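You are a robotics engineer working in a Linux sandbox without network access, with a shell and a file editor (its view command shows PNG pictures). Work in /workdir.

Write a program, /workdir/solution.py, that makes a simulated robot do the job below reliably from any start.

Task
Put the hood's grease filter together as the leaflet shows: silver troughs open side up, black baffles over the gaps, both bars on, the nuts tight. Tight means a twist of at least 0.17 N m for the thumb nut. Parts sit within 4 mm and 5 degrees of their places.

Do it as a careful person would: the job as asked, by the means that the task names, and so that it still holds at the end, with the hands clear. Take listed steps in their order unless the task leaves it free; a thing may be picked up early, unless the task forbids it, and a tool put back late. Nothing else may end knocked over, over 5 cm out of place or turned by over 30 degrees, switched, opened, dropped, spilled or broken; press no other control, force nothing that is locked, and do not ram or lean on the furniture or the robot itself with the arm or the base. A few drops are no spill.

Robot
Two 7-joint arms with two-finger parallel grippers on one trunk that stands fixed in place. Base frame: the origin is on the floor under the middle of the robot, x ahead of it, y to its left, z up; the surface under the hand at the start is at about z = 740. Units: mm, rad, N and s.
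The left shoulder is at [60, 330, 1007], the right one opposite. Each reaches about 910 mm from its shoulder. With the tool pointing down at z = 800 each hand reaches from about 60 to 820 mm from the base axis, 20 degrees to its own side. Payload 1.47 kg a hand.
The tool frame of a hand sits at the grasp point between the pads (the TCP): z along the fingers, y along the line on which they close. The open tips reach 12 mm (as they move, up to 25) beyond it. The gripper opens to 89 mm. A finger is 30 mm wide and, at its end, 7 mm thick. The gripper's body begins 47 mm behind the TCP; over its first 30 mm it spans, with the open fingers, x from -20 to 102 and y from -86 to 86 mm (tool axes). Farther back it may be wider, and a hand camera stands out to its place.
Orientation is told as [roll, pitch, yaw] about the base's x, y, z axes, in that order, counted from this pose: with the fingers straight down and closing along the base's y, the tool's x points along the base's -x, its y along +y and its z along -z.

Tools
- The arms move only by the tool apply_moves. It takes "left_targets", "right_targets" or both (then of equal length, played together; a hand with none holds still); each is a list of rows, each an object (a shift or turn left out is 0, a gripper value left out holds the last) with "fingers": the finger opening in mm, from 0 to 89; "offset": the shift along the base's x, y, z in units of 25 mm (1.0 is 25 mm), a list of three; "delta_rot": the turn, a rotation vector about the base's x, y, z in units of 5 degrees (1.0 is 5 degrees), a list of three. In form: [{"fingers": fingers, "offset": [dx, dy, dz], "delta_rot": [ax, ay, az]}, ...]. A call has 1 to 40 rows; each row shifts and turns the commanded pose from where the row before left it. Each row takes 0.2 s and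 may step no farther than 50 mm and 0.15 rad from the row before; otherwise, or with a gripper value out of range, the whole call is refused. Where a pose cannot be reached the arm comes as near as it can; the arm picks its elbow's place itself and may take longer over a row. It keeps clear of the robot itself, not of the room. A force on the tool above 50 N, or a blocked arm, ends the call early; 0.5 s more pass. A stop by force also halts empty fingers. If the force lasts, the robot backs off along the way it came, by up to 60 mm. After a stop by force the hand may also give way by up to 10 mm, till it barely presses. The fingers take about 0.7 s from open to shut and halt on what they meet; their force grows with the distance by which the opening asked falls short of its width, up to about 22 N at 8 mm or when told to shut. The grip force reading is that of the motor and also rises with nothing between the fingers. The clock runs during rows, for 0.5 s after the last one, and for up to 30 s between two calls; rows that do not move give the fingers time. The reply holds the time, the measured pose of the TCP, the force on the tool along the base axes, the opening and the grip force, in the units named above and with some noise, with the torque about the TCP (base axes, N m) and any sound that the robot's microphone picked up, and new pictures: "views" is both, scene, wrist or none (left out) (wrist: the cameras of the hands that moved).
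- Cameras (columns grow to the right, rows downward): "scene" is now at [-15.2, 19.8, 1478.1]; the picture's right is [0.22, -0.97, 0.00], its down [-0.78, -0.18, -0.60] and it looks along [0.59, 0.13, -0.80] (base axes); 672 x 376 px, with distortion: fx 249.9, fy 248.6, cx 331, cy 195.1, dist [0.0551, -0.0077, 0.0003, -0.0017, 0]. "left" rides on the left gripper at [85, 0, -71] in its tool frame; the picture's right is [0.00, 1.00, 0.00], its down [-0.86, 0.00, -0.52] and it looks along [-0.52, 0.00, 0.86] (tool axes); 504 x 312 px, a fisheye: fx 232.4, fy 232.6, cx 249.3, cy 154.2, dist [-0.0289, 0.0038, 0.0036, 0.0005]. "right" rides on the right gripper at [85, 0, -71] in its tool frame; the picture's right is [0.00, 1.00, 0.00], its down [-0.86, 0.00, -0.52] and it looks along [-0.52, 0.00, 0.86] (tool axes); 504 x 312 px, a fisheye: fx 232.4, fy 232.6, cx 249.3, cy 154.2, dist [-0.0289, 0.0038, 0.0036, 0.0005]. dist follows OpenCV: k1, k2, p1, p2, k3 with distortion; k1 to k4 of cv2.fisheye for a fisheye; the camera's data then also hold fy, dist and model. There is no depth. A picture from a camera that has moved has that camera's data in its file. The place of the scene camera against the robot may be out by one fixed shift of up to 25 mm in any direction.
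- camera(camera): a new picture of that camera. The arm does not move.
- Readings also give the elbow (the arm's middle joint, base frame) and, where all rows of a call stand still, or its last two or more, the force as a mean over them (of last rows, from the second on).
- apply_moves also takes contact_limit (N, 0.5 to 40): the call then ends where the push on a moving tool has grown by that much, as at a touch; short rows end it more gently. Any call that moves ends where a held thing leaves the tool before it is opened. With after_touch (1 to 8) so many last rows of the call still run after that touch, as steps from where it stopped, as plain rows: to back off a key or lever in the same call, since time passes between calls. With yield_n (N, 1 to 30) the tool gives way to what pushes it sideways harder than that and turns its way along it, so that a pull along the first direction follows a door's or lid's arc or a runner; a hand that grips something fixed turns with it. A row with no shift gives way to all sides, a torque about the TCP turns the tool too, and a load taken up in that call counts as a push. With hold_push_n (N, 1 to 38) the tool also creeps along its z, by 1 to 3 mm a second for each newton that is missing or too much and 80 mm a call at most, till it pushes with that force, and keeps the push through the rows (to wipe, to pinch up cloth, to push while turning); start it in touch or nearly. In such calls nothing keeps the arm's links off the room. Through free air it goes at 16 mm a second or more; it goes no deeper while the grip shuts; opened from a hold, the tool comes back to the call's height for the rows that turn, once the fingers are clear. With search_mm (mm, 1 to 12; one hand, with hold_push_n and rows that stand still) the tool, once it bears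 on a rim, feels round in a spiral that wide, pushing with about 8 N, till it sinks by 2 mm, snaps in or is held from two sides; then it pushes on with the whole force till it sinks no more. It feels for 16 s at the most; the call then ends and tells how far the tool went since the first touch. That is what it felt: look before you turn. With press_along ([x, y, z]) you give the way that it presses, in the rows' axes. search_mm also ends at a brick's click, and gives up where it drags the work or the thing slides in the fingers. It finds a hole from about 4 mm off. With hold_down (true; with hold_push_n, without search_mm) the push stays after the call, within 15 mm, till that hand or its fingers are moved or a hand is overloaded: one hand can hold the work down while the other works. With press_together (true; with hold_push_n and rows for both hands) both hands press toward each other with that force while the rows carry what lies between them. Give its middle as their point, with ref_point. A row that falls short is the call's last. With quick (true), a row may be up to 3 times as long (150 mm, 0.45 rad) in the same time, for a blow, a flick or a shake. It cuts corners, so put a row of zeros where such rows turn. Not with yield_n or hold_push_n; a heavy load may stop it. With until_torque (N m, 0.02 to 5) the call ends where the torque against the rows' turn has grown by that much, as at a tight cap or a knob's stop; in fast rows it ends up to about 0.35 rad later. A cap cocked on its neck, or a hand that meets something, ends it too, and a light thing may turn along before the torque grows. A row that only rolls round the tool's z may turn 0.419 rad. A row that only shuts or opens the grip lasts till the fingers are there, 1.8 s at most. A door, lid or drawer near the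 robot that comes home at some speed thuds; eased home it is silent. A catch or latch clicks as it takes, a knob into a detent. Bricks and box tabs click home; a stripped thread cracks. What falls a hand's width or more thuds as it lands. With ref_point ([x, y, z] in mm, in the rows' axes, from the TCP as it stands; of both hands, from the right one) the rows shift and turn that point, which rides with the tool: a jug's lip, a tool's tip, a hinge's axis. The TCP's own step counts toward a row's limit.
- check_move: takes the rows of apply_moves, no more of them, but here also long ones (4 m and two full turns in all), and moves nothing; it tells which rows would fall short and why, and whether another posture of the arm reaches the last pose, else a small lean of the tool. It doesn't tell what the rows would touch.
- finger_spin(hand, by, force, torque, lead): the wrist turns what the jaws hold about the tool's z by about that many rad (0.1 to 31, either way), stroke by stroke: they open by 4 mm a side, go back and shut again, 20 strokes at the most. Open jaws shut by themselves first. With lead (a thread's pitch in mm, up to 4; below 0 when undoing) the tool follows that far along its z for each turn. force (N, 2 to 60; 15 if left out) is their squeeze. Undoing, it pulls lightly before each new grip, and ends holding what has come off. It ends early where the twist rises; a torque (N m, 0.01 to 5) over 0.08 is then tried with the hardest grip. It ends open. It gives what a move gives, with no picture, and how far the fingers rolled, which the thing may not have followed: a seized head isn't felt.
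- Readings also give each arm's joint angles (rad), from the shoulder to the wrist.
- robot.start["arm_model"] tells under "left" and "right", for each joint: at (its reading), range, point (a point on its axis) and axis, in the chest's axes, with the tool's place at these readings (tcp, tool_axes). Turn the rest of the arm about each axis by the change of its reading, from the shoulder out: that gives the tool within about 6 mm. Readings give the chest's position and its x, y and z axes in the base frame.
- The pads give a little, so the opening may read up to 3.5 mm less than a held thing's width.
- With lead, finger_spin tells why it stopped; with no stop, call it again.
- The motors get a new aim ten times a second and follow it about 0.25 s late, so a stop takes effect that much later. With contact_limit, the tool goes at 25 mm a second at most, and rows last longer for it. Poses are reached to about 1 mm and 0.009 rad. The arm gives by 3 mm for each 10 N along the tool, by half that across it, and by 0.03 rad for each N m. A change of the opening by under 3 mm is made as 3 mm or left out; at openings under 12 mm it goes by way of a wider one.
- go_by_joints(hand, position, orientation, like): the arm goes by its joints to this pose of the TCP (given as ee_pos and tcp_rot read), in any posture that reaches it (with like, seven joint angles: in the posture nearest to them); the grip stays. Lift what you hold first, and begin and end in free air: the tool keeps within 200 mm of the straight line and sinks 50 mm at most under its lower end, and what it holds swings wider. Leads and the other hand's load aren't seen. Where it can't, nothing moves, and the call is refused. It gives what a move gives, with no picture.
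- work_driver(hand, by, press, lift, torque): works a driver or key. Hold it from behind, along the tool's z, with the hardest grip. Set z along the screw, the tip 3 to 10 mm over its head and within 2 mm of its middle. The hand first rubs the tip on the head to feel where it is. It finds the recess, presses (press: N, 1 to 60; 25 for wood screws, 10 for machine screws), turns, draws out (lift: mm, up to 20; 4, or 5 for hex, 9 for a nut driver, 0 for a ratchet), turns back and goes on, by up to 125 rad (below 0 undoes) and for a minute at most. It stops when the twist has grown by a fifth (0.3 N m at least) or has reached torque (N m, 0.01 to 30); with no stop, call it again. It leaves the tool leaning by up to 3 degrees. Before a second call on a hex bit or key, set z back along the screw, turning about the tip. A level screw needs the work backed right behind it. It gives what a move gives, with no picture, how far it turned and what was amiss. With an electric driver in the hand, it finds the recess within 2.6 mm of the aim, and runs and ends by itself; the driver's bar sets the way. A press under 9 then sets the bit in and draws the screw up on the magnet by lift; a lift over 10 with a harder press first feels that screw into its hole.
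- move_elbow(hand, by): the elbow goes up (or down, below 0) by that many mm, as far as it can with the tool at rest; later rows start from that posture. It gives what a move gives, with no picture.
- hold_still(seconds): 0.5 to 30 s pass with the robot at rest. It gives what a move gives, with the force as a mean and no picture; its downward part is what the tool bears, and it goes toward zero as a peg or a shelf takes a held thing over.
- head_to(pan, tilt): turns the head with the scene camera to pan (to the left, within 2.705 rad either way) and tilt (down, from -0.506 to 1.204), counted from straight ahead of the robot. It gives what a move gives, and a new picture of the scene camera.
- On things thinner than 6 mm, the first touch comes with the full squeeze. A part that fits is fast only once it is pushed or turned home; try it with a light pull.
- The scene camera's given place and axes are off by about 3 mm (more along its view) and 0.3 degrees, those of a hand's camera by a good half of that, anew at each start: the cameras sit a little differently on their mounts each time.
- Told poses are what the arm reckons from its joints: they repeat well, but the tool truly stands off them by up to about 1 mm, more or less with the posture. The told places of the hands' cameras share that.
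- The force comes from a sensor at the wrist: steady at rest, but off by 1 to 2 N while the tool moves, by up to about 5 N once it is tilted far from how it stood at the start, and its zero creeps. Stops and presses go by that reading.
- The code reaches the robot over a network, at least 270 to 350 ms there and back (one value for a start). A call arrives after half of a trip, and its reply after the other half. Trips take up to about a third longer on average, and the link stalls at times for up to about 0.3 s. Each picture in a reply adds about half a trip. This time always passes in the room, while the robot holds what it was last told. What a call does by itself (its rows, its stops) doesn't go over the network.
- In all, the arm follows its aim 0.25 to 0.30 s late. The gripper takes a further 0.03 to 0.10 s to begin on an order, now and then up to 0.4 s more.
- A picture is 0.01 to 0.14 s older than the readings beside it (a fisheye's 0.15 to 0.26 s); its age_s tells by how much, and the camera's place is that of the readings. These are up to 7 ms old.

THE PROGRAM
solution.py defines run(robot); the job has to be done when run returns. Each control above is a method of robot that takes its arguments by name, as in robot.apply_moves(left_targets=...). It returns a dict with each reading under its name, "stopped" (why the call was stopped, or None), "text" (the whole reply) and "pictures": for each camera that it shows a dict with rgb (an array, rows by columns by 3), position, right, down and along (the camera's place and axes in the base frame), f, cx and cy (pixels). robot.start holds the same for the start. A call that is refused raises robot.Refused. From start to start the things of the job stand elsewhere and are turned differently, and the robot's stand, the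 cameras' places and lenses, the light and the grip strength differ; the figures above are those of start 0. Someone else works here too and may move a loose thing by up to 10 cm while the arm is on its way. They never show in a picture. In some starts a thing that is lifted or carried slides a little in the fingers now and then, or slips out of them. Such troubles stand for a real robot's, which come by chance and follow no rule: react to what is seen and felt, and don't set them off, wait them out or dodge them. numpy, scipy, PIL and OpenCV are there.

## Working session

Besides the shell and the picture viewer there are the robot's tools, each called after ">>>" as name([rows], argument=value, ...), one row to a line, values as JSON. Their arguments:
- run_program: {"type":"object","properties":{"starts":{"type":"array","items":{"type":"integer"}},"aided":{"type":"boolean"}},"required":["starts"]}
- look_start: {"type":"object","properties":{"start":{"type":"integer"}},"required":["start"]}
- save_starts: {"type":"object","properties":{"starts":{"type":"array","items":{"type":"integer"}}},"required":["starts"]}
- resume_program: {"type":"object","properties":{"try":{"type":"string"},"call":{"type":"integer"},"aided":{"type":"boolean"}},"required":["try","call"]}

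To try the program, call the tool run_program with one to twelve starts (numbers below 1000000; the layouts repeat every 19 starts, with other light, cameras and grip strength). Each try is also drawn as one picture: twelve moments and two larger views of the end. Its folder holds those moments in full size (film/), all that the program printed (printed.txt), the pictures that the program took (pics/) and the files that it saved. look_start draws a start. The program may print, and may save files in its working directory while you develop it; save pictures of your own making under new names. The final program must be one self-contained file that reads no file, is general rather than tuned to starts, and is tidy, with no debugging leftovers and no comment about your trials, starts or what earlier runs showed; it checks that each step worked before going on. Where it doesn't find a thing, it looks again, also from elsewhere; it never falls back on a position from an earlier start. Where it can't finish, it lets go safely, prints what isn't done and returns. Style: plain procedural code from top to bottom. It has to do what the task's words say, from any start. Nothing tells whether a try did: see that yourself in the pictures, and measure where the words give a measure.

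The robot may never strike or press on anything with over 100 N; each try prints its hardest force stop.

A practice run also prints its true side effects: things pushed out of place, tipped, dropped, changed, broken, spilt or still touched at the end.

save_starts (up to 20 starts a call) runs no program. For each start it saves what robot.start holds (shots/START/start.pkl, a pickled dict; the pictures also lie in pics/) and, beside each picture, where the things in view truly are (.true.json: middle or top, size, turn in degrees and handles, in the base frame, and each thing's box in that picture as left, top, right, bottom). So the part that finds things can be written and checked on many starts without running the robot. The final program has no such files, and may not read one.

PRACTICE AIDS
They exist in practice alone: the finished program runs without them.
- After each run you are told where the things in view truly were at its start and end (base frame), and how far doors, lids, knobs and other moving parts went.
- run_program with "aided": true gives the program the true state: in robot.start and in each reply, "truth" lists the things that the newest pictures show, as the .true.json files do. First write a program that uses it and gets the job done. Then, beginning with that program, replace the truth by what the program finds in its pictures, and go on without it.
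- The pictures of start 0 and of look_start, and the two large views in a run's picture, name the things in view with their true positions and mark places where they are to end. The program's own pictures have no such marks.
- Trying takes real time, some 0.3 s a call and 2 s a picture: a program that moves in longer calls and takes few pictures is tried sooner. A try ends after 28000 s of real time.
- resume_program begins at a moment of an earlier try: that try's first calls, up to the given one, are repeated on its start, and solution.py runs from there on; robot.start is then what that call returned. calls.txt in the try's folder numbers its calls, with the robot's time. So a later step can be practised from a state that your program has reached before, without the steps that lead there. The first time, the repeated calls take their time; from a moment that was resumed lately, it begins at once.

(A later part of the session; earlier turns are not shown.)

>>> run_program(starts=[101,105,107,110,111,112,113,100,102,103,104,106], aided=false)

```text
start 101: the program ran to its end; ended at 1986 s after 743 calls; force stops 0; side effects: none; picture: runs/029_start101/film.png
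truly, at the start (base frame, mm): filter frame middle [591.0, 38.0, 759.0], turned -91.0 degrees; silver trough middle [488.0, 308.0, 756.0], turned 3.0 degrees; silver trough middle [548.0, 311.0, 756.0], turned 3.0 degrees; silver trough middle [608.0, 314.0, 756.0], turned 3.0 degrees; silver trough middle [667.0, 317.0, 756.0], turned 3.0 degrees; silver trough middle [727.0, 320.0, 756.0], turned 3.0 degrees; black baffle middle [551.0, -235.0, 755.0], turned 5.0 degrees; black baffle middle [611.0, -230.0, 755.0], turned 5.0 degrees; black baffle middle [671.0, -225.0, 755.0], turned 5.0 degrees; black baffle middle [731.0, -221.0, 755.0], turned 5.0 degrees; clamp bar middle [606.0, 452.0, 759.0], turned 3.0 degrees; clamp bar middle [627.0, -367.0, 759.0], turned 5.0 degrees; thumb nut middle [460.0, -143.0, 755.0], turned -66.0 degrees; thumb nut middle [460.0, -199.0, 755.0], turned -37.0 degrees; thumb nut middle [445.0, -270.0, 752.0], turned 92.0 degrees; thumb nut middle [456.0, -323.0, 751.0], turned 84.0 degrees
truly, at the end (base frame, mm): filter frame middle [590.0, 38.0, 759.0], turned -90.0 degrees; silver trough middle [591.0, 134.0, 752.0], turned 90.0 degrees; silver trough middle [590.0, 86.0, 752.0], turned 90.0 degrees; silver trough middle [591.0, 38.0, 752.0], turned 90.0 degrees; silver trough middle [590.0, -10.0, 752.0], turned 90.0 degrees; silver trough middle [590.0, -58.0, 752.0], turned 90.0 degrees; black baffle middle [590.0, -35.0, 757.0], turned -90.0 degrees; black baffle middle [590.0, 12.0, 757.0], turned -90.0 degrees; black baffle middle [591.0, 60.0, 757.0], turned -90.0 degrees; black baffle middle [590.0, 108.0, 757.0], turned -90.0 degrees; clamp bar middle [675.0, 37.0, 775.0], turned -90.0 degrees; clamp bar middle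 [505.0, 39.0, 775.0], turned 90.0 degrees; thumb nut middle [505.0, -85.0, 777.0], turned -2.0 degrees; thumb nut middle [675.0, -85.0, 777.0], turned 28.0 degrees; thumb nut middle [506.0, 161.0, 777.0], turned 178.0 degrees; thumb nut middle [676.0, 161.0, 777.0], turned 172.0 degrees
Setback: the right arm was stopped: stopped in row 4 (right hand): the held thing left the tool; the commanded pose is now the measured one
Setback: the bar is no longer where it was
Setback: the left arm was stopped: stopped in row 3 (left hand): the held thing left the tool; the commanded pose is now the measured one
Setback: the right arm was stopped: stopped in row 6 (right hand): the held thing left the tool; the commanded pose is now the measured one
The filter is assembled and its nuts are tight.

start 105: the program ran to its end; ended at 1869 s after 544 calls; force stops 0; side effects: none; picture: runs/029_start105/film.png
truly, at the start (base frame, mm): filter frame middle [572.0, 46.0, 759.0], turned -94.0 degrees; silver trough middle [487.0, 311.0, 756.0], turned 3.0 degrees; silver trough middle [547.0, 314.0, 756.0], turned 3.0 degrees; silver trough middle [607.0, 317.0, 756.0], turned 3.0 degrees; silver trough middle [667.0, 320.0, 756.0], turned 3.0 degrees; silver trough middle [727.0, 323.0, 756.0], turned 3.0 degrees; black baffle middle [561.0, -223.0, 755.0], turned 0.0 degrees; black baffle middle [621.0, -223.0, 755.0], turned 0.0 degrees; black baffle middle [681.0, -223.0, 755.0], turned 0.0 degrees; black baffle middle [741.0, -224.0, 755.0], turned 0.0 degrees; clamp bar middle [605.0, 455.0, 759.0], turned 3.0 degrees; clamp bar middle [625.0, -361.0, 759.0], turned 0.0 degrees; thumb nut middle [501.0, -142.0, 755.0], turned -90.0 degrees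; thumb nut middle [459.0, -208.0, 752.0], turned 159.0 degrees; thumb nut middle [458.0, -134.0, 751.0], turned 98.0 degrees; thumb nut middle [466.0, -300.0, 755.0], turned -90.0 degrees
truly, at the end (base frame, mm): filter frame middle [571.0, 49.0, 759.0], turned -94.0 degrees; silver trough middle [578.0, 144.0, 752.0], turned 86.0 degrees; silver trough middle [575.0, 97.0, 752.0], turned 87.0 degrees; silver trough middle [571.0, 48.0, 752.0], turned 87.0 degrees; silver trough middle [568.0, 1.0, 752.0], turned 86.0 degrees; silver trough middle [566.0, -47.0, 752.0], turned 87.0 degrees; black baffle middle [567.0, -24.0, 757.0], turned -94.0 degrees; black baffle middle [570.0, 23.0, 757.0], turned -94.0 degrees; black baffle middle [573.0, 72.0, 757.0], turned -93.0 degrees; black baffle middle [576.0, 120.0, 757.0], turned -94.0 degrees; clamp bar middle [657.0, 43.0, 775.0], turned -94.0 degrees; clamp bar middle [487.0, 54.0, 775.0], turned 87.0 degrees; thumb nut middle [479.0, -69.0, 777.0], turned -50.0 degrees; thumb nut middle [664.0, 166.0, 777.0], turned -96.0 degrees; thumb nut middle [494.0, 177.0, 777.0], turned 112.0 degrees; thumb nut middle [648.0, -79.0, 777.0], turned -63.0 degrees
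The filter is assembled and its nuts are tight.

start 107: the program ran to its end; ended at 1589 s after 542 calls; force stops 0; side effects: none; picture: runs/029_start107/film.png
truly, at the start (base frame, mm): filter frame middle [564.0, 42.0, 759.0], turned -93.0 degrees; silver trough middle [492.0, 319.0, 756.0], turned -1.0 degrees; silver trough middle [552.0, 318.0, 756.0], turned -1.0 degrees; silver trough middle [629.0, 322.0, 756.0], turned -1.0 degrees; silver trough middle [672.0, 315.0, 756.0], turned -1.0 degrees; silver trough middle [732.0, 313.0, 756.0], turned -1.0 degrees; black baffle middle [565.0, -235.0, 755.0], turned 0.0 degrees; black baffle middle [625.0, -235.0, 755.0], turned 0.0 degrees; black baffle middle [685.0, -235.0, 755.0], turned 0.0 degrees; black baffle middle [745.0, -235.0, 755.0], turned 0.0 degrees; clamp bar middle [620.0, 454.0, 759.0], turned -1.0 degrees; clamp bar middle [656.0, -372.0, 759.0], turned -177.0 degrees; thumb nut middle [476.0, -132.0, 755.0], turned 176.0 degrees; thumb nut middle [522.0, -165.0, 755.0], turned 97.0 degrees; thumb nut middle [505.0, -265.0, 755.0], turned -90.0 degrees; thumb nut middle [490.0, -210.0, 755.0], turned -110.0 degrees
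truly, at the end (base frame, mm): filter frame middle [564.0, 39.0, 759.0], turned -93.0 degrees; silver trough middle [570.0, 134.0, 752.0], turned 87.0 degrees; silver trough middle [567.0, 86.0, 752.0], turned 87.0 degrees; silver trough middle [559.0, -57.0, 752.0], turned 86.0 degrees; silver trough middle [564.0, 39.0, 752.0], turned 87.0 degrees; silver trough middle [561.0, -9.0, 752.0], turned 87.0 degrees; black baffle middle [560.0, -35.0, 757.0], turned -93.0 degrees; black baffle middle [563.0, 13.0, 757.0], turned -93.0 degrees; black baffle middle [566.0, 61.0, 757.0], turned -94.0 degrees; black baffle middle [569.0, 112.0, 757.0], turned 87.0 degrees; clamp bar middle [649.0, 33.0, 775.0], turned -94.0 degrees; clamp bar middle [479.0, 45.0, 775.0], turned -93.0 degrees; thumb nut middle [487.0, 167.0, 777.0], turned -119.0 degrees; thumb nut middle [656.0, 157.0, 777.0], turned 74.0 degrees; thumb nut middle [472.0, -79.0, 777.0], turned -142.0 degrees; thumb nut middle [641.0, -89.0, 777.0], turned -164.0 degrees
Setback: the fingers met something on their way to the trough
The filter is assembled and its nuts are tight.

start 110: the program ran to its end; ended at 1883 s after 740 calls; force stops 0; side effects: none; picture: runs/029_start110/film.png
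truly, at the start (base frame, mm): filter frame middle [594.0, 31.0, 759.0], turned 177.0 degrees; silver trough middle [460.0, 298.0, 755.0], turned -32.0 degrees; silver trough middle [565.0, 315.0, 756.0], turned 0.0 degrees; silver trough middle [625.0, 315.0, 756.0], turned 0.0 degrees; silver trough middle [685.0, 315.0, 756.0], turned 0.0 degrees; silver trough middle [745.0, 315.0, 756.0], turned 0.0 degrees; black baffle middle [565.0, -235.0, 755.0], turned 0.0 degrees; black baffle middle [625.0, -235.0, 755.0], turned 0.0 degrees; black baffle middle [685.0, -235.0, 755.0], turned 0.0 degrees; black baffle middle [745.0, -235.0, 755.0], turned 0.0 degrees; clamp bar middle [550.0, 459.0, 759.0], turned -176.0 degrees; clamp bar middle [593.0, -381.0, 759.0], turned 172.0 degrees; thumb nut middle [507.0, -196.0, 755.0], turned -1.0 degrees; thumb nut middle [517.0, -305.0, 755.0], turned 169.0 degrees; thumb nut middle [505.0, -265.0, 755.0], turned -90.0 degrees; thumb nut middle [461.0, -264.0, 749.0], turned 166.0 degrees
truly, at the end (base frame, mm): filter frame middle [580.0, 33.0, 759.0], turned 176.0 degrees; silver trough middle [676.0, 27.0, 752.0], turned -4.0 degrees; silver trough middle [628.0, 30.0, 752.0], turned -4.0 degrees; silver trough middle [580.0, 33.0, 752.0], turned -4.0 degrees; silver trough middle [533.0, 36.0, 752.0], turned -4.0 degrees; silver trough middle [484.0, 39.0, 752.0], turned -4.0 degrees; black baffle middle [653.0, 29.0, 757.0], turned -4.0 degrees; black baffle middle [605.0, 32.0, 757.0], turned -4.0 degrees; black baffle middle [558.0, 35.0, 757.0], turned -4.0 degrees; black baffle middle [509.0, 38.0, 757.0], turned -4.0 degrees; clamp bar middle [586.0, 119.0, 775.0], turned 176.0 degrees; clamp bar middle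 [575.0, -52.0, 775.0], turned 176.0 degrees; thumb nut middle [463.0, 126.0, 777.0], turned 65.0 degrees; thumb nut middle [452.0, -44.0, 777.0], turned -126.0 degrees; thumb nut middle [697.0, -59.0, 777.0], turned -98.0 degrees; thumb nut middle [708.0, 110.0, 777.0], turned -41.0 degrees
Setback: the left arm was stopped: stopped in row 5 (left hand): the held thing left the tool; the commanded pose is now the measured one
Setback: the right arm was stopped: stopped in row 6 (right hand): the held thing left the tool; the commanded pose is now the measured one
Setback: the left arm was stopped: stopped in row 1 (left hand): the held thing left the tool; the commanded pose is now the measured one
The filter is assembled and its nuts are tight.

start 111: the program ran to its end; ended at 1475 s after 526 calls; force stops 0; side effects: none; picture: runs/029_start111/film.png
truly, at the start (base frame, mm): filter frame middle [572.0, 47.0, 759.0], turned -97.0 degrees; silver trough middle [460.0, 413.0, 753.0], turned 179.0 degrees; silver trough middle [565.0, 315.0, 756.0], turned 0.0 degrees; silver trough middle [625.0, 315.0, 756.0], turned 0.0 degrees; silver trough middle [685.0, 315.0, 756.0], turned 0.0 degrees; silver trough middle [745.0, 315.0, 756.0], turned 0.0 degrees; black baffle middle [546.0, -231.0, 755.0], turned -1.0 degrees; black baffle middle [606.0, -231.0, 755.0], turned -1.0 degrees; black baffle middle [666.0, -232.0, 755.0], turned -1.0 degrees; black baffle middle [726.0, -233.0, 755.0], turned -1.0 degrees; clamp bar middle [630.0, 453.0, 759.0], turned 0.0 degrees; clamp bar middle [609.0, -369.0, 759.0], turned -1.0 degrees; thumb nut middle [487.0, -150.0, 755.0], turned -91.0 degrees; thumb nut middle [461.0, -197.0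, 755.0], turned -168.0 degrees; thumb nut middle [486.0, -260.0, 755.0], turned -91.0 degrees; thumb nut middle [467.0, -326.0, 755.0], turned -112.0 degrees
truly, at the end (base frame, mm): filter frame middle [571.0, 48.0, 759.0], turned -96.0 degrees; silver trough middle [581.0, 144.0, 752.0], turned -96.0 degrees; silver trough middle [576.0, 96.0, 752.0], turned 84.0 degrees; silver trough middle [571.0, 48.0, 752.0], turned 84.0 degrees; silver trough middle [565.0, 0.0, 752.0], turned 84.0 degrees; silver trough middle [561.0, -47.0, 752.0], turned 84.0 degrees; black baffle middle [564.0, -25.0, 757.0], turned -96.0 degrees; black baffle middle [569.0, 22.0, 757.0], turned -96.0 degrees; black baffle middle [574.0, 71.0, 757.0], turned -96.0 degrees; black baffle middle [579.0, 119.0, 757.0], turned -96.0 degrees; clamp bar middle [486.0, 58.0, 775.0], turned -96.0 degrees; clamp bar middle [656.0, 40.0, 775.0], turned 84.0 degrees; thumb nut middle [669.0, 161.0, 777.0], turned -144.0 degrees; thumb nut middle [473.0, -65.0, 777.0], turned -136.0 degrees; thumb nut middle [500.0, 180.0, 777.0], turned -100.0 degrees; thumb nut middle [642.0, -83.0, 777.0], turned -124.0 degrees
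Setback: the fingers met something on their way to the trough
The filter is assembled and its nuts are tight.

start 112: the program ran to its end; ended at 1870 s after 744 calls; force stops 0; side effects: none; picture: runs/029_start112/film.png
truly, at the start (base frame, mm): filter frame middle [640.0, 140.0, 759.0], turned -90.0 degrees; silver trough middle [517.0, 396.0, 756.0], turned -150.0 degrees; silver trough middle [615.0, 415.0, 756.0], turned 0.0 degrees; silver trough middle [662.0, 397.0, 756.0], turned -178.0 degrees; silver trough middle [735.0, 415.0, 756.0], turned 0.0 degrees; silver trough middle [795.0, 415.0, 756.0], turned 0.0 degrees; black baffle middle [601.0, -137.0, 755.0], turned -2.0 degrees; black baffle middle [661.0, -139.0, 755.0], turned -2.0 degrees; black baffle middle [721.0, -141.0, 755.0], turned -2.0 degrees; black baffle middle [781.0, -143.0, 755.0], turned -2.0 degrees; clamp bar middle [680.0, 553.0, 759.0], turned 0.0 degrees; clamp bar middle [661.0, -277.0, 759.0], turned -2.0 degrees; thumb nut middle [539.0, -32.0, 755.0], turned -92.0 degrees; thumb nut middle [537.0, -93.0, 755.0], turned 9.0 degrees; thumb nut middle [509.0, -173.0, 755.0], turned 122.0 degrees; thumb nut middle [517.0, -220.0, 755.0], turned 88.0 degrees
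truly, at the end (base frame, mm): filter frame middle [634.0, 143.0, 759.0], turned -89.0 degrees; silver trough middle [632.0, 239.0, 752.0], turned -89.0 degrees; silver trough middle [633.0, 191.0, 752.0], turned 91.0 degrees; silver trough middle [634.0, 143.0, 752.0], turned -89.0 degrees; silver trough middle [635.0, 94.0, 752.0], turned 91.0 degrees; silver trough middle [636.0, 46.0, 752.0], turned 91.0 degrees; black baffle middle [635.0, 69.0, 757.0], turned -89.0 degrees; black baffle middle [633.0, 215.0, 757.0], turned 91.0 degrees; black baffle middle [634.0, 168.0, 757.0], turned 91.0 degrees; black baffle middle [635.0, 117.0, 757.0], turned 91.0 degrees; clamp bar middle [719.0, 144.0, 775.0], turned -89.0 degrees; clamp bar middle [550.0, 141.0, 775.0], turned 91.0 degrees; thumb nut middle [717.0, 267.0, 777.0], turned -158.0 degrees; thumb nut middle [547.0, 264.0, 777.0], turned 29.0 degrees; thumb nut middle [722.0, 21.0, 777.0], turned 10.0 degrees; thumb nut middle [552.0, 18.0, 777.0], turned -160.0 degrees
Setback: the fingers did not get hold of the trough
The filter is assembled and its nuts are tight.

start 113: the program ran to its end; ended at 1954 s after 748 calls; force stops 0; side effects: none; picture: runs/029_start113/film.png
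truly, at the start (base frame, mm): filter frame middle [590.0, 40.0, 759.0], turned -90.0 degrees; silver trough middle [492.0, 302.0, 756.0], turned 2.0 degrees; silver trough middle [552.0, 305.0, 756.0], turned 2.0 degrees; silver trough middle [612.0, 307.0, 756.0], turned 2.0 degrees; silver trough middle [672.0, 310.0, 756.0], turned 2.0 degrees; silver trough middle [732.0, 313.0, 756.0], turned 2.0 degrees; black baffle middle [553.0, -222.0, 755.0], turned -3.0 degrees; black baffle middle [613.0, -225.0, 755.0], turned -3.0 degrees; black baffle middle [673.0, -229.0, 755.0], turned -3.0 degrees; black baffle middle [733.0, -233.0, 755.0], turned -3.0 degrees; clamp bar middle [611.0, 445.0, 759.0], turned 2.0 degrees; clamp bar middle [610.0, -363.0, 759.0], turned -3.0 degrees; thumb nut middle [448.0, -144.0, 752.0], turned 91.0 degrees; thumb nut middle [467.0, -266.0, 755.0], turned -161.0 degrees; thumb nut middle [493.0, -315.0, 755.0], turned -5.0 degrees; thumb nut middle [446.0, -188.0, 752.0], turned -98.0 degrees
truly, at the end (base frame, mm): filter frame middle [587.0, 38.0, 759.0], turned -89.0 degrees; silver trough middle [586.0, 134.0, 752.0], turned 91.0 degrees; silver trough middle [586.0, 86.0, 752.0], turned 91.0 degrees; silver trough middle [586.0, 38.0, 752.0], turned 91.0 degrees; silver trough middle [588.0, -10.0, 752.0], turned 91.0 degrees; silver trough middle [588.0, -58.0, 752.0], turned 91.0 degrees; black baffle middle [588.0, -34.0, 757.0], turned -89.0 degrees; black baffle middle [588.0, 13.0, 757.0], turned -90.0 degrees; black baffle middle [587.0, 61.0, 757.0], turned -89.0 degrees; black baffle middle [587.0, 110.0, 757.0], turned -89.0 degrees; clamp bar middle [672.0, 39.0, 775.0], turned -89.0 degrees; clamp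 bar middle [502.0, 38.0, 775.0], turned 91.0 degrees; thumb nut middle [500.0, 160.0, 777.0], turned 144.0 degrees; thumb nut middle [673.0, -84.0, 777.0], turned -108.0 degrees; thumb nut middle [503.0, -86.0, 777.0], turned -13.0 degrees; thumb nut middle [670.0, 162.0, 777.0], turned -36.0 degrees
Setback: the left arm was stopped: stopped in row 8 (left hand): the held thing left the tool; the commanded pose is now the measured one
Setback: the right arm was stopped: stopped in row 8 (right hand): the held thing left the tool; the commanded pose is now the measured one
Setback: the fingers met something on their way to the nut
Setback: the left arm was stopped: stopped in row 4 (left hand): the held thing left the tool; the commanded pose is now the measured one
The filter is assembled and its nuts are tight.

start 100: the program ran to its end; ended at 1682 s after 569 calls; force stops 0; side effects: none; picture: runs/029_start100/film.png
truly, at the start (base frame, mm): filter frame middle [572.0, 91.0, 759.0], turned -90.0 degrees; silver trough middle [486.0, 375.0, 756.0], turned -3.0 degrees; silver trough middle [546.0, 372.0, 756.0], turned -3.0 degrees; silver trough middle [605.0, 368.0, 756.0], turned -3.0 degrees; silver trough middle [665.0, 365.0, 756.0], turned -3.0 degrees; silver trough middle [742.0, 373.0, 756.0], turned -10.0 degrees; black baffle middle [552.0, -172.0, 755.0], turned -3.0 degrees; black baffle middle [611.0, -175.0, 755.0], turned -3.0 degrees; black baffle middle [671.0, -178.0, 755.0], turned -3.0 degrees; black baffle middle [731.0, -182.0, 755.0], turned -3.0 degrees; clamp bar middle [618.0, 506.0, 759.0], turned -3.0 degrees; clamp bar middle [609.0, -313.0, 759.0], turned -3.0 degrees; thumb nut middle [447.0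, -74.0, 752.0], turned -98.0 degrees; thumb nut middle [462.0, -142.0, 755.0], turned -8.0 degrees; thumb nut middle [490.0, -198.0, 755.0], turned -93.0 degrees; thumb nut middle [509.0, -96.0, 755.0], turned 141.0 degrees
truly, at the end (base frame, mm): filter frame middle [566.0, 88.0, 759.0], turned -90.0 degrees; silver trough middle [567.0, 185.0, 752.0], turned 90.0 degrees; silver trough middle [566.0, 136.0, 752.0], turned 90.0 degrees; silver trough middle [567.0, 88.0, 752.0], turned 90.0 degrees; silver trough middle [566.0, 40.0, 752.0], turned 90.0 degrees; silver trough middle [566.0, -8.0, 752.0], turned 90.0 degrees; black baffle middle [567.0, 15.0, 757.0], turned -90.0 degrees; black baffle middle [566.0, 62.0, 757.0], turned -90.0 degrees; black baffle middle [566.0, 111.0, 757.0], turned -90.0 degrees; black baffle middle [566.0, 160.0, 757.0], turned 90.0 degrees; clamp bar middle [651.0, 88.0, 775.0], turned -90.0 degrees; clamp bar middle [481.0, 89.0, 775.0], turned 90.0 degrees; thumb nut middle [651.0, 211.0, 777.0], turned -25.0 degrees; thumb nut middle [652.0, -35.0, 777.0], turned -7.0 degrees; thumb nut middle [482.0, -35.0, 777.0], turned -133.0 degrees; thumb nut middle [481.0, 211.0, 777.0], turned 144.0 degrees
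Setback: the fingers did not get hold of the nut
The filter is assembled and its nuts are tight.

start 102: the program ran to its end; ended at 1592 s after 565 calls; force stops 0; side effects: none; picture: runs/029_start102/film.png
truly, at the start (base frame, mm): filter frame middle [589.0, 57.0, 759.0], turned -175.0 degrees; silver trough middle [485.0, 293.0, 756.0], turned -177.0 degrees; silver trough middle [557.0, 323.0, 756.0], turned 3.0 degrees; silver trough middle [617.0, 327.0, 756.0], turned 3.0 degrees; silver trough middle [677.0, 330.0, 756.0], turned 3.0 degrees; silver trough middle [737.0, 333.0, 756.0], turned 3.0 degrees; black baffle middle [565.0, -235.0, 755.0], turned 0.0 degrees; black baffle middle [625.0, -235.0, 755.0], turned 0.0 degrees; black baffle middle [685.0, -235.0, 755.0], turned 0.0 degrees; black baffle middle [745.0, -235.0, 755.0], turned 0.0 degrees; clamp bar middle [638.0, 461.0, 759.0], turned 7.0 degrees; clamp bar middle [524.0, -370.0, 759.0], turned -1.0 degrees; thumb nut middle [476.0, -137.0, 755.0], turned 47.0 degrees; thumb nut middle [461.0, -320.0, 749.0], turned -136.0 degrees; thumb nut middle [746.0, -374.0, 755.0], turned 134.0 degrees; thumb nut middle [505.0, -320.0, 755.0], turned -90.0 degrees
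truly, at the end (base frame, mm): filter frame middle [583.0, 56.0, 759.0], turned -174.0 degrees; silver trough middle [679.0, 65.0, 752.0], turned -174.0 degrees; silver trough middle [630.0, 61.0, 752.0], turned 6.0 degrees; silver trough middle [583.0, 56.0, 752.0], turned 6.0 degrees; silver trough middle [535.0, 50.0, 752.0], turned 6.0 degrees; silver trough middle [488.0, 45.0, 752.0], turned 6.0 degrees; black baffle middle [655.0, 64.0, 757.0], turned 6.0 degrees; black baffle middle [608.0, 59.0, 757.0], turned 6.0 degrees; black baffle middle [559.0, 54.0, 757.0], turned 6.0 degrees; black baffle middle [510.0, 49.0, 757.0], turned -174.0 degrees; clamp bar middle [575.0, 140.0, 775.0], turned 6.0 degrees; clamp bar middle [592.0, -28.0, 775.0], turned 6.0 degrees; thumb nut middle [469.0, -41.0, 777.0], turned 97.0 degrees; thumb nut middle [697.0, 153.0, 777.0], turned -57.0 degrees; thumb nut middle [452.0, 128.0, 777.0], turned -145.0 degrees; thumb nut middle [714.0, -17.0, 777.0], turned -84.0 degrees
The filter is assembled and its nuts are tight.

start 103: the program ran to its end; ended at 2049 s after 705 calls; force stops 0; side effects: none; picture: runs/029_start103/film.png
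truly, at the start (base frame, mm): filter frame middle [582.0, 44.0, 759.0], turned -7.0 degrees; silver trough middle [454.0, 329.0, 752.0], turned 0.0 degrees; silver trough middle [550.0, 286.0, 756.0], turned 3.0 degrees; silver trough middle [625.0, 315.0, 756.0], turned 0.0 degrees; silver trough middle [685.0, 315.0, 756.0], turned 0.0 degrees; silver trough middle [765.0, 265.0, 756.0], turned 176.0 degrees; black baffle middle [565.0, -235.0, 755.0], turned 0.0 degrees; black baffle middle [625.0, -235.0, 755.0], turned 0.0 degrees; black baffle middle [685.0, -235.0, 755.0], turned 0.0 degrees; black baffle middle [745.0, -235.0, 755.0], turned 0.0 degrees; clamp bar middle [630.0, 453.0, 759.0], turned 0.0 degrees; clamp bar middle [630.0, -373.0, 759.0], turned 0.0 degrees; thumb nut middle [459.0, -120.0, 747.0], turned -118.0 degrees; thumb nut middle [473.0, -230.0, 755.0], turned -126.0 degrees; thumb nut middle [463.0, -293.0, 751.0], turned 168.0 degrees; thumb nut middle [509.0, -156.0, 755.0], turned 57.0 degrees
truly, at the end (base frame, mm): filter frame middle [583.0, 47.0, 759.0], turned -6.0 degrees; silver trough middle [679.0, 37.0, 752.0], turned -6.0 degrees; silver trough middle [631.0, 42.0, 752.0], turned -6.0 degrees; silver trough middle [584.0, 47.0, 752.0], turned -6.0 degrees; silver trough middle [536.0, 52.0, 752.0], turned -6.0 degrees; silver trough middle [488.0, 56.0, 752.0], turned -6.0 degrees; black baffle middle [512.0, 54.0, 757.0], turned -6.0 degrees; black baffle middle [655.0, 40.0, 757.0], turned -6.0 degrees; black baffle middle [607.0, 45.0, 757.0], turned -6.0 degrees; black baffle middle [561.0, 50.0, 757.0], turned 174.0 degrees; clamp bar middle [592.0, 132.0, 775.0], turned -6.0 degrees; clamp bar middle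 [575.0, -38.0, 775.0], turned -6.0 degrees; thumb nut middle [452.0, -25.0, 777.0], turned -6.0 degrees; thumb nut middle [697.0, -50.0, 777.0], turned -73.0 degrees; thumb nut middle [714.0, 120.0, 777.0], turned -120.0 degrees; thumb nut middle [469.0, 144.0, 777.0], turned 54.0 degrees
Setback: the fingers met something on their way to the baffle
Setback: the nut does not get tight
The filter is assembled and its nuts are tight.

start 104: the program ran to its end; ended at 1953 s after 784 calls; force stops 0; side effects: none; picture: runs/029_start104/film.png
truly, at the start (base frame, mm): filter frame middle [608.0, -64.0, 759.0], turned -92.0 degrees; silver trough middle [470.0, 208.0, 756.0], turned 4.0 degrees; silver trough middle [530.0, 213.0, 756.0], turned 4.0 degrees; silver trough middle [590.0, 217.0, 756.0], turned 4.0 degrees; silver trough middle [649.0, 222.0, 756.0], turned 4.0 degrees; silver trough middle [709.0, 227.0, 756.0], turned 4.0 degrees; black baffle middle [557.0, -328.0, 755.0], turned -3.0 degrees; black baffle middle [617.0, -331.0, 755.0], turned -3.0 degrees; black baffle middle [677.0, -334.0, 755.0], turned -3.0 degrees; black baffle middle [737.0, -337.0, 755.0], turned -3.0 degrees; clamp bar middle [646.0, 353.0, 759.0], turned -1.0 degrees; clamp bar middle [615.0, -469.0, 759.0], turned -3.0 degrees; thumb nut middle [485.0, -234.0, 755.0], turned 10.0 degrees; thumb nut middle [444.0, -288.0, 752.0], turned -84.0 degrees; thumb nut middle [517.0, -307.0, 755.0], turned -92.0 degrees; thumb nut middle [493.0, -410.0, 755.0], turned -93.0 degrees
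truly, at the end (base frame, mm): filter frame middle [604.0, -63.0, 759.0], turned -92.0 degrees; silver trough middle [608.0, 33.0, 752.0], turned 88.0 degrees; silver trough middle [606.0, -15.0, 752.0], turned 88.0 degrees; silver trough middle [604.0, -63.0, 752.0], turned 88.0 degrees; silver trough middle [601.0, -159.0, 752.0], turned -92.0 degrees; silver trough middle [603.0, -111.0, 752.0], turned -92.0 degrees; black baffle middle [602.0, -137.0, 757.0], turned 88.0 degrees; black baffle middle [603.0, -88.0, 757.0], turned -92.0 degrees; black baffle middle [606.0, -40.0, 757.0], turned -92.0 degrees; black baffle middle [608.0, 9.0, 757.0], turned -92.0 degrees; clamp bar middle [520.0, -59.0, 775.0], turned -92.0 degrees; clamp bar middle [690.0, -66.0, 775.0], turned 88.0 degrees; thumb nut middle [684.0, -189.0, 777.0], turned 28.0 degrees; thumb nut middle [694.0, 57.0, 777.0], turned 51.0 degrees; thumb nut middle [524.0, 63.0, 777.0], turned -55.0 degrees; thumb nut middle [514.0, -183.0, 777.0], turned -53.0 degrees
Setback: the nut does not find its stud
The filter is assembled and its nuts are tight.

start 106: the program ran to its end; ended at 1713 s after 566 calls; force stops 0; side effects: none; picture: runs/029_start106/film.png
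truly, at the start (base frame, mm): filter frame middle [620.0, 1.0, 759.0], turned -173.0 degrees; silver trough middle [505.0, 315.0, 756.0], turned 0.0 degrees; silver trough middle [565.0, 315.0, 756.0], turned 0.0 degrees; silver trough middle [625.0, 315.0, 756.0], turned 0.0 degrees; silver trough middle [685.0, 315.0, 756.0], turned 0.0 degrees; silver trough middle [745.0, 315.0, 756.0], turned 0.0 degrees; black baffle middle [559.0, -238.0, 755.0], turned 0.0 degrees; black baffle middle [619.0, -238.0, 755.0], turned 0.0 degrees; black baffle middle [679.0, -238.0, 755.0], turned 0.0 degrees; black baffle middle [739.0, -238.0, 755.0], turned 0.0 degrees; clamp bar middle [630.0, 453.0, 759.0], turned 0.0 degrees; clamp bar middle [624.0, -376.0, 759.0], turned 0.0 degrees; thumb nut middle [467.0, -283.0, 755.0], turned -171.0 degrees; thumb nut middle [792.0, -344.0, 751.0], turned 86.0 degrees; thumb nut middle [792.0, -243.0, 751.0], turned 123.0 degrees; thumb nut middle [471.0, -179.0, 755.0], turned -60.0 degrees
truly, at the end (base frame, mm): filter frame middle [615.0, 3.0, 759.0], turned -173.0 degrees; silver trough middle [710.0, 14.0, 752.0], turned 7.0 degrees; silver trough middle [662.0, 9.0, 752.0], turned 7.0 degrees; silver trough middle [614.0, 2.0, 752.0], turned 7.0 degrees; silver trough middle [567.0, -4.0, 752.0], turned 7.0 degrees; silver trough middle [520.0, -9.0, 752.0], turned -173.0 degrees; black baffle middle [686.0, 12.0, 757.0], turned 7.0 degrees; black baffle middle [639.0, 6.0, 757.0], turned 7.0 degrees; black baffle middle [591.0, 0.0, 757.0], turned 7.0 degrees; black baffle middle [543.0, -6.0, 757.0], turned -173.0 degrees; clamp bar middle [605.0, 87.0, 775.0], turned 7.0 degrees; clamp bar middle [625.0, -81.0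, 775.0], turned 7.0 degrees; thumb nut middle [747.0, -66.0, 777.0], turned -72.0 degrees; thumb nut middle [726.0, 102.0, 777.0], turned 87.0 degrees; thumb nut middle [482.0, 72.0, 777.0], turned 6.0 degrees; thumb nut middle [503.0, -96.0, 777.0], turned -24.0 degrees
The filter is assembled and its nuts are tight.
```

```bash
cd /workdir && ls runs/029_start103 && head -c 1500 runs/029_start103/calls.txt && echo && grep -c . runs/029_start103/calls.txt && grep -n "finger_spin" runs/029_start103/calls.txt | cut -c1-400 && cat runs/029_start103/printed.txt | cut -c1-300
```

```text
calls.txt
film
film.png
pics
printed.txt
solution.py
1 2.1 s go_by_joints
2 4.8 s go_by_joints
3 6.9 s apply_moves
4 7.2 s camera
5 9.8 s apply_moves
6 10.2 s camera
7 12.8 s apply_moves
8 13.1 s camera
9 15.5 s apply_moves
10 15.9 s camera
11 18.3 s apply_moves
12 18.6 s camera
13 22.7 s apply_moves
14 24.0 s go_by_joints
15 26.1 s apply_moves
16 26.4 s camera
17 29.7 s apply_moves
18 30.0 s camera
19 33.2 s apply_moves
20 33.6 s camera
21 36.0 s apply_moves
22 36.3 s camera
23 38.8 s apply_moves
24 39.1 s camera
25 51.4 s apply_moves
26 51.7 s camera
27 55.5 s apply_moves
28 55.8 s camera
29 59.4 s apply_moves
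30 59.8 s camera
31 65.3 s apply_moves
32 67.2 s go_by_joints
33 71.0 s apply_moves
34 71.3 s camera
35 75.0 s apply_moves
36 75.3 s camera
37 79.0 s apply_moves
38 79.3 s camera
39 84.8 s apply_moves
40 85.2 s camera
41 86.8 s apply_moves
42 87.1 s camera
43 88.8 s apply_moves
44 89.1 s camera
45 90.5 s check_move
46 92.0 s apply_moves
47 92.3 s camera
48 94.0 s apply_moves
49 95.1 s apply_moves
50 96.2 s apply_moves
51 98.8 s apply_moves
52 100.3 s apply_moves
53 102.0 s apply_moves
54 102.4 s check_move
55 104.8 s apply_moves
56 108.8 s apply_moves
57 110.3 s apply_moves
58 112.0 s apply_moves
59 113.5 s apply_moves
60 113.8 s camera
61 115.4 s apply_moves
62 115.7 s camera
63 117.4 s apply_moves
64 117.7 s camera
65 119.4 s check_move
66 120.8 s apply_moves
67 121.2 s camera
68 122.7 s apply_moves
69 123.8 s apply_moves
70 126.5 s apply_moves
71 127.9 s apply_moves
72 129.6 s apply_moves
73 132.7 s apply_moves
74 13
705
530:530 971.6 s finger_spin
531:531 1030.8 s finger_spin
532:532 1093.6 s finger_spin
533:533 1120.7 s finger_spin
575:575 1220.0 s finger_spin
611:611 1351.2 s finger_spin
612:612 1410.7 s finger_spin
613:613 1471.1 s finger_spin
653:653 1607.5 s finger_spin
654:654 1668.6 s finger_spin
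655:655 1747.5 s finger_spin
656:656 1783.1 s finger_spin
689:689 1908.4 s finger_spin
690:690 1969.6 s finger_spin
691:691 2017.3 s finger_spin
Setback: the fingers met something on their way to the baffle
Setback: the nut does not get tight
The filter is assembled and its nuts are tight.
```

View /workdir/runs/029_start103/film.png

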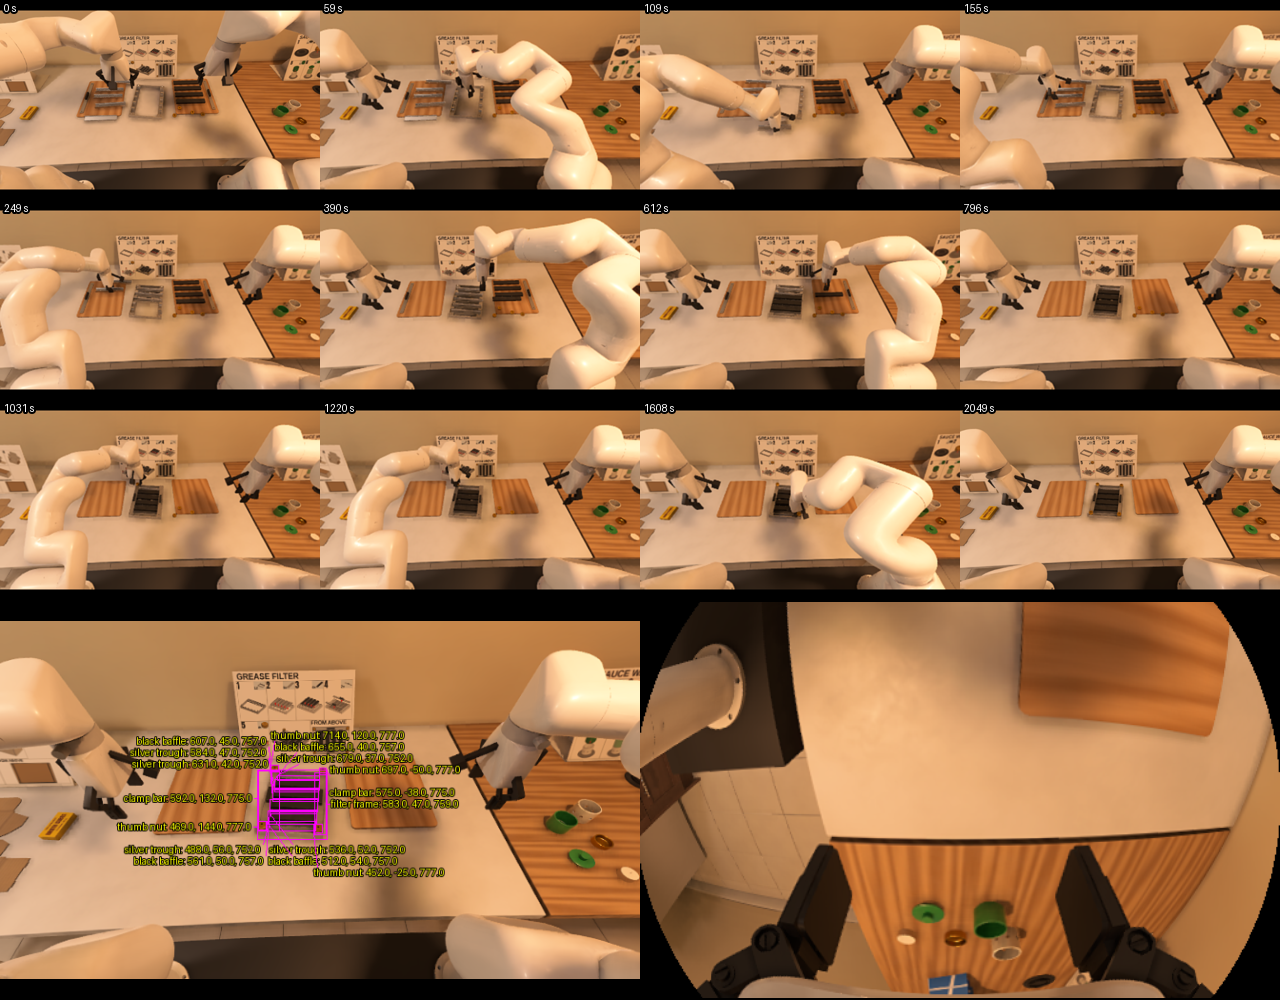

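```bash
cd /workdir; ls runs | tail -30; ls runs/029_start103/pics | head -5; ls runs/029_start103/film
```

```text
025_start39
025_start40
025_start41
025_start42
025_start43
025_start45
025_start46
025_start47
025_start49
025_start51
025_start52
025_start57
026_start12
026_start16
026_start17
027_start17
028_start10
028_start18
029_start100
029_start101
029_start102
029_start103
029_start104
029_start105
029_start106
029_start107
029_start110
029_start111
029_start112
029_start113
000_left.json
000_left.png
000_right.json
000_right.png
000_scene.json
00_0s.png
01_59s.png
02_109s.png
03_155s.png
04_249s.png
05_390s.png
06_612s.png
07_796s.png
08_1031s.png
09_1220s.png
10_1608s.png
11_2049s.png
```

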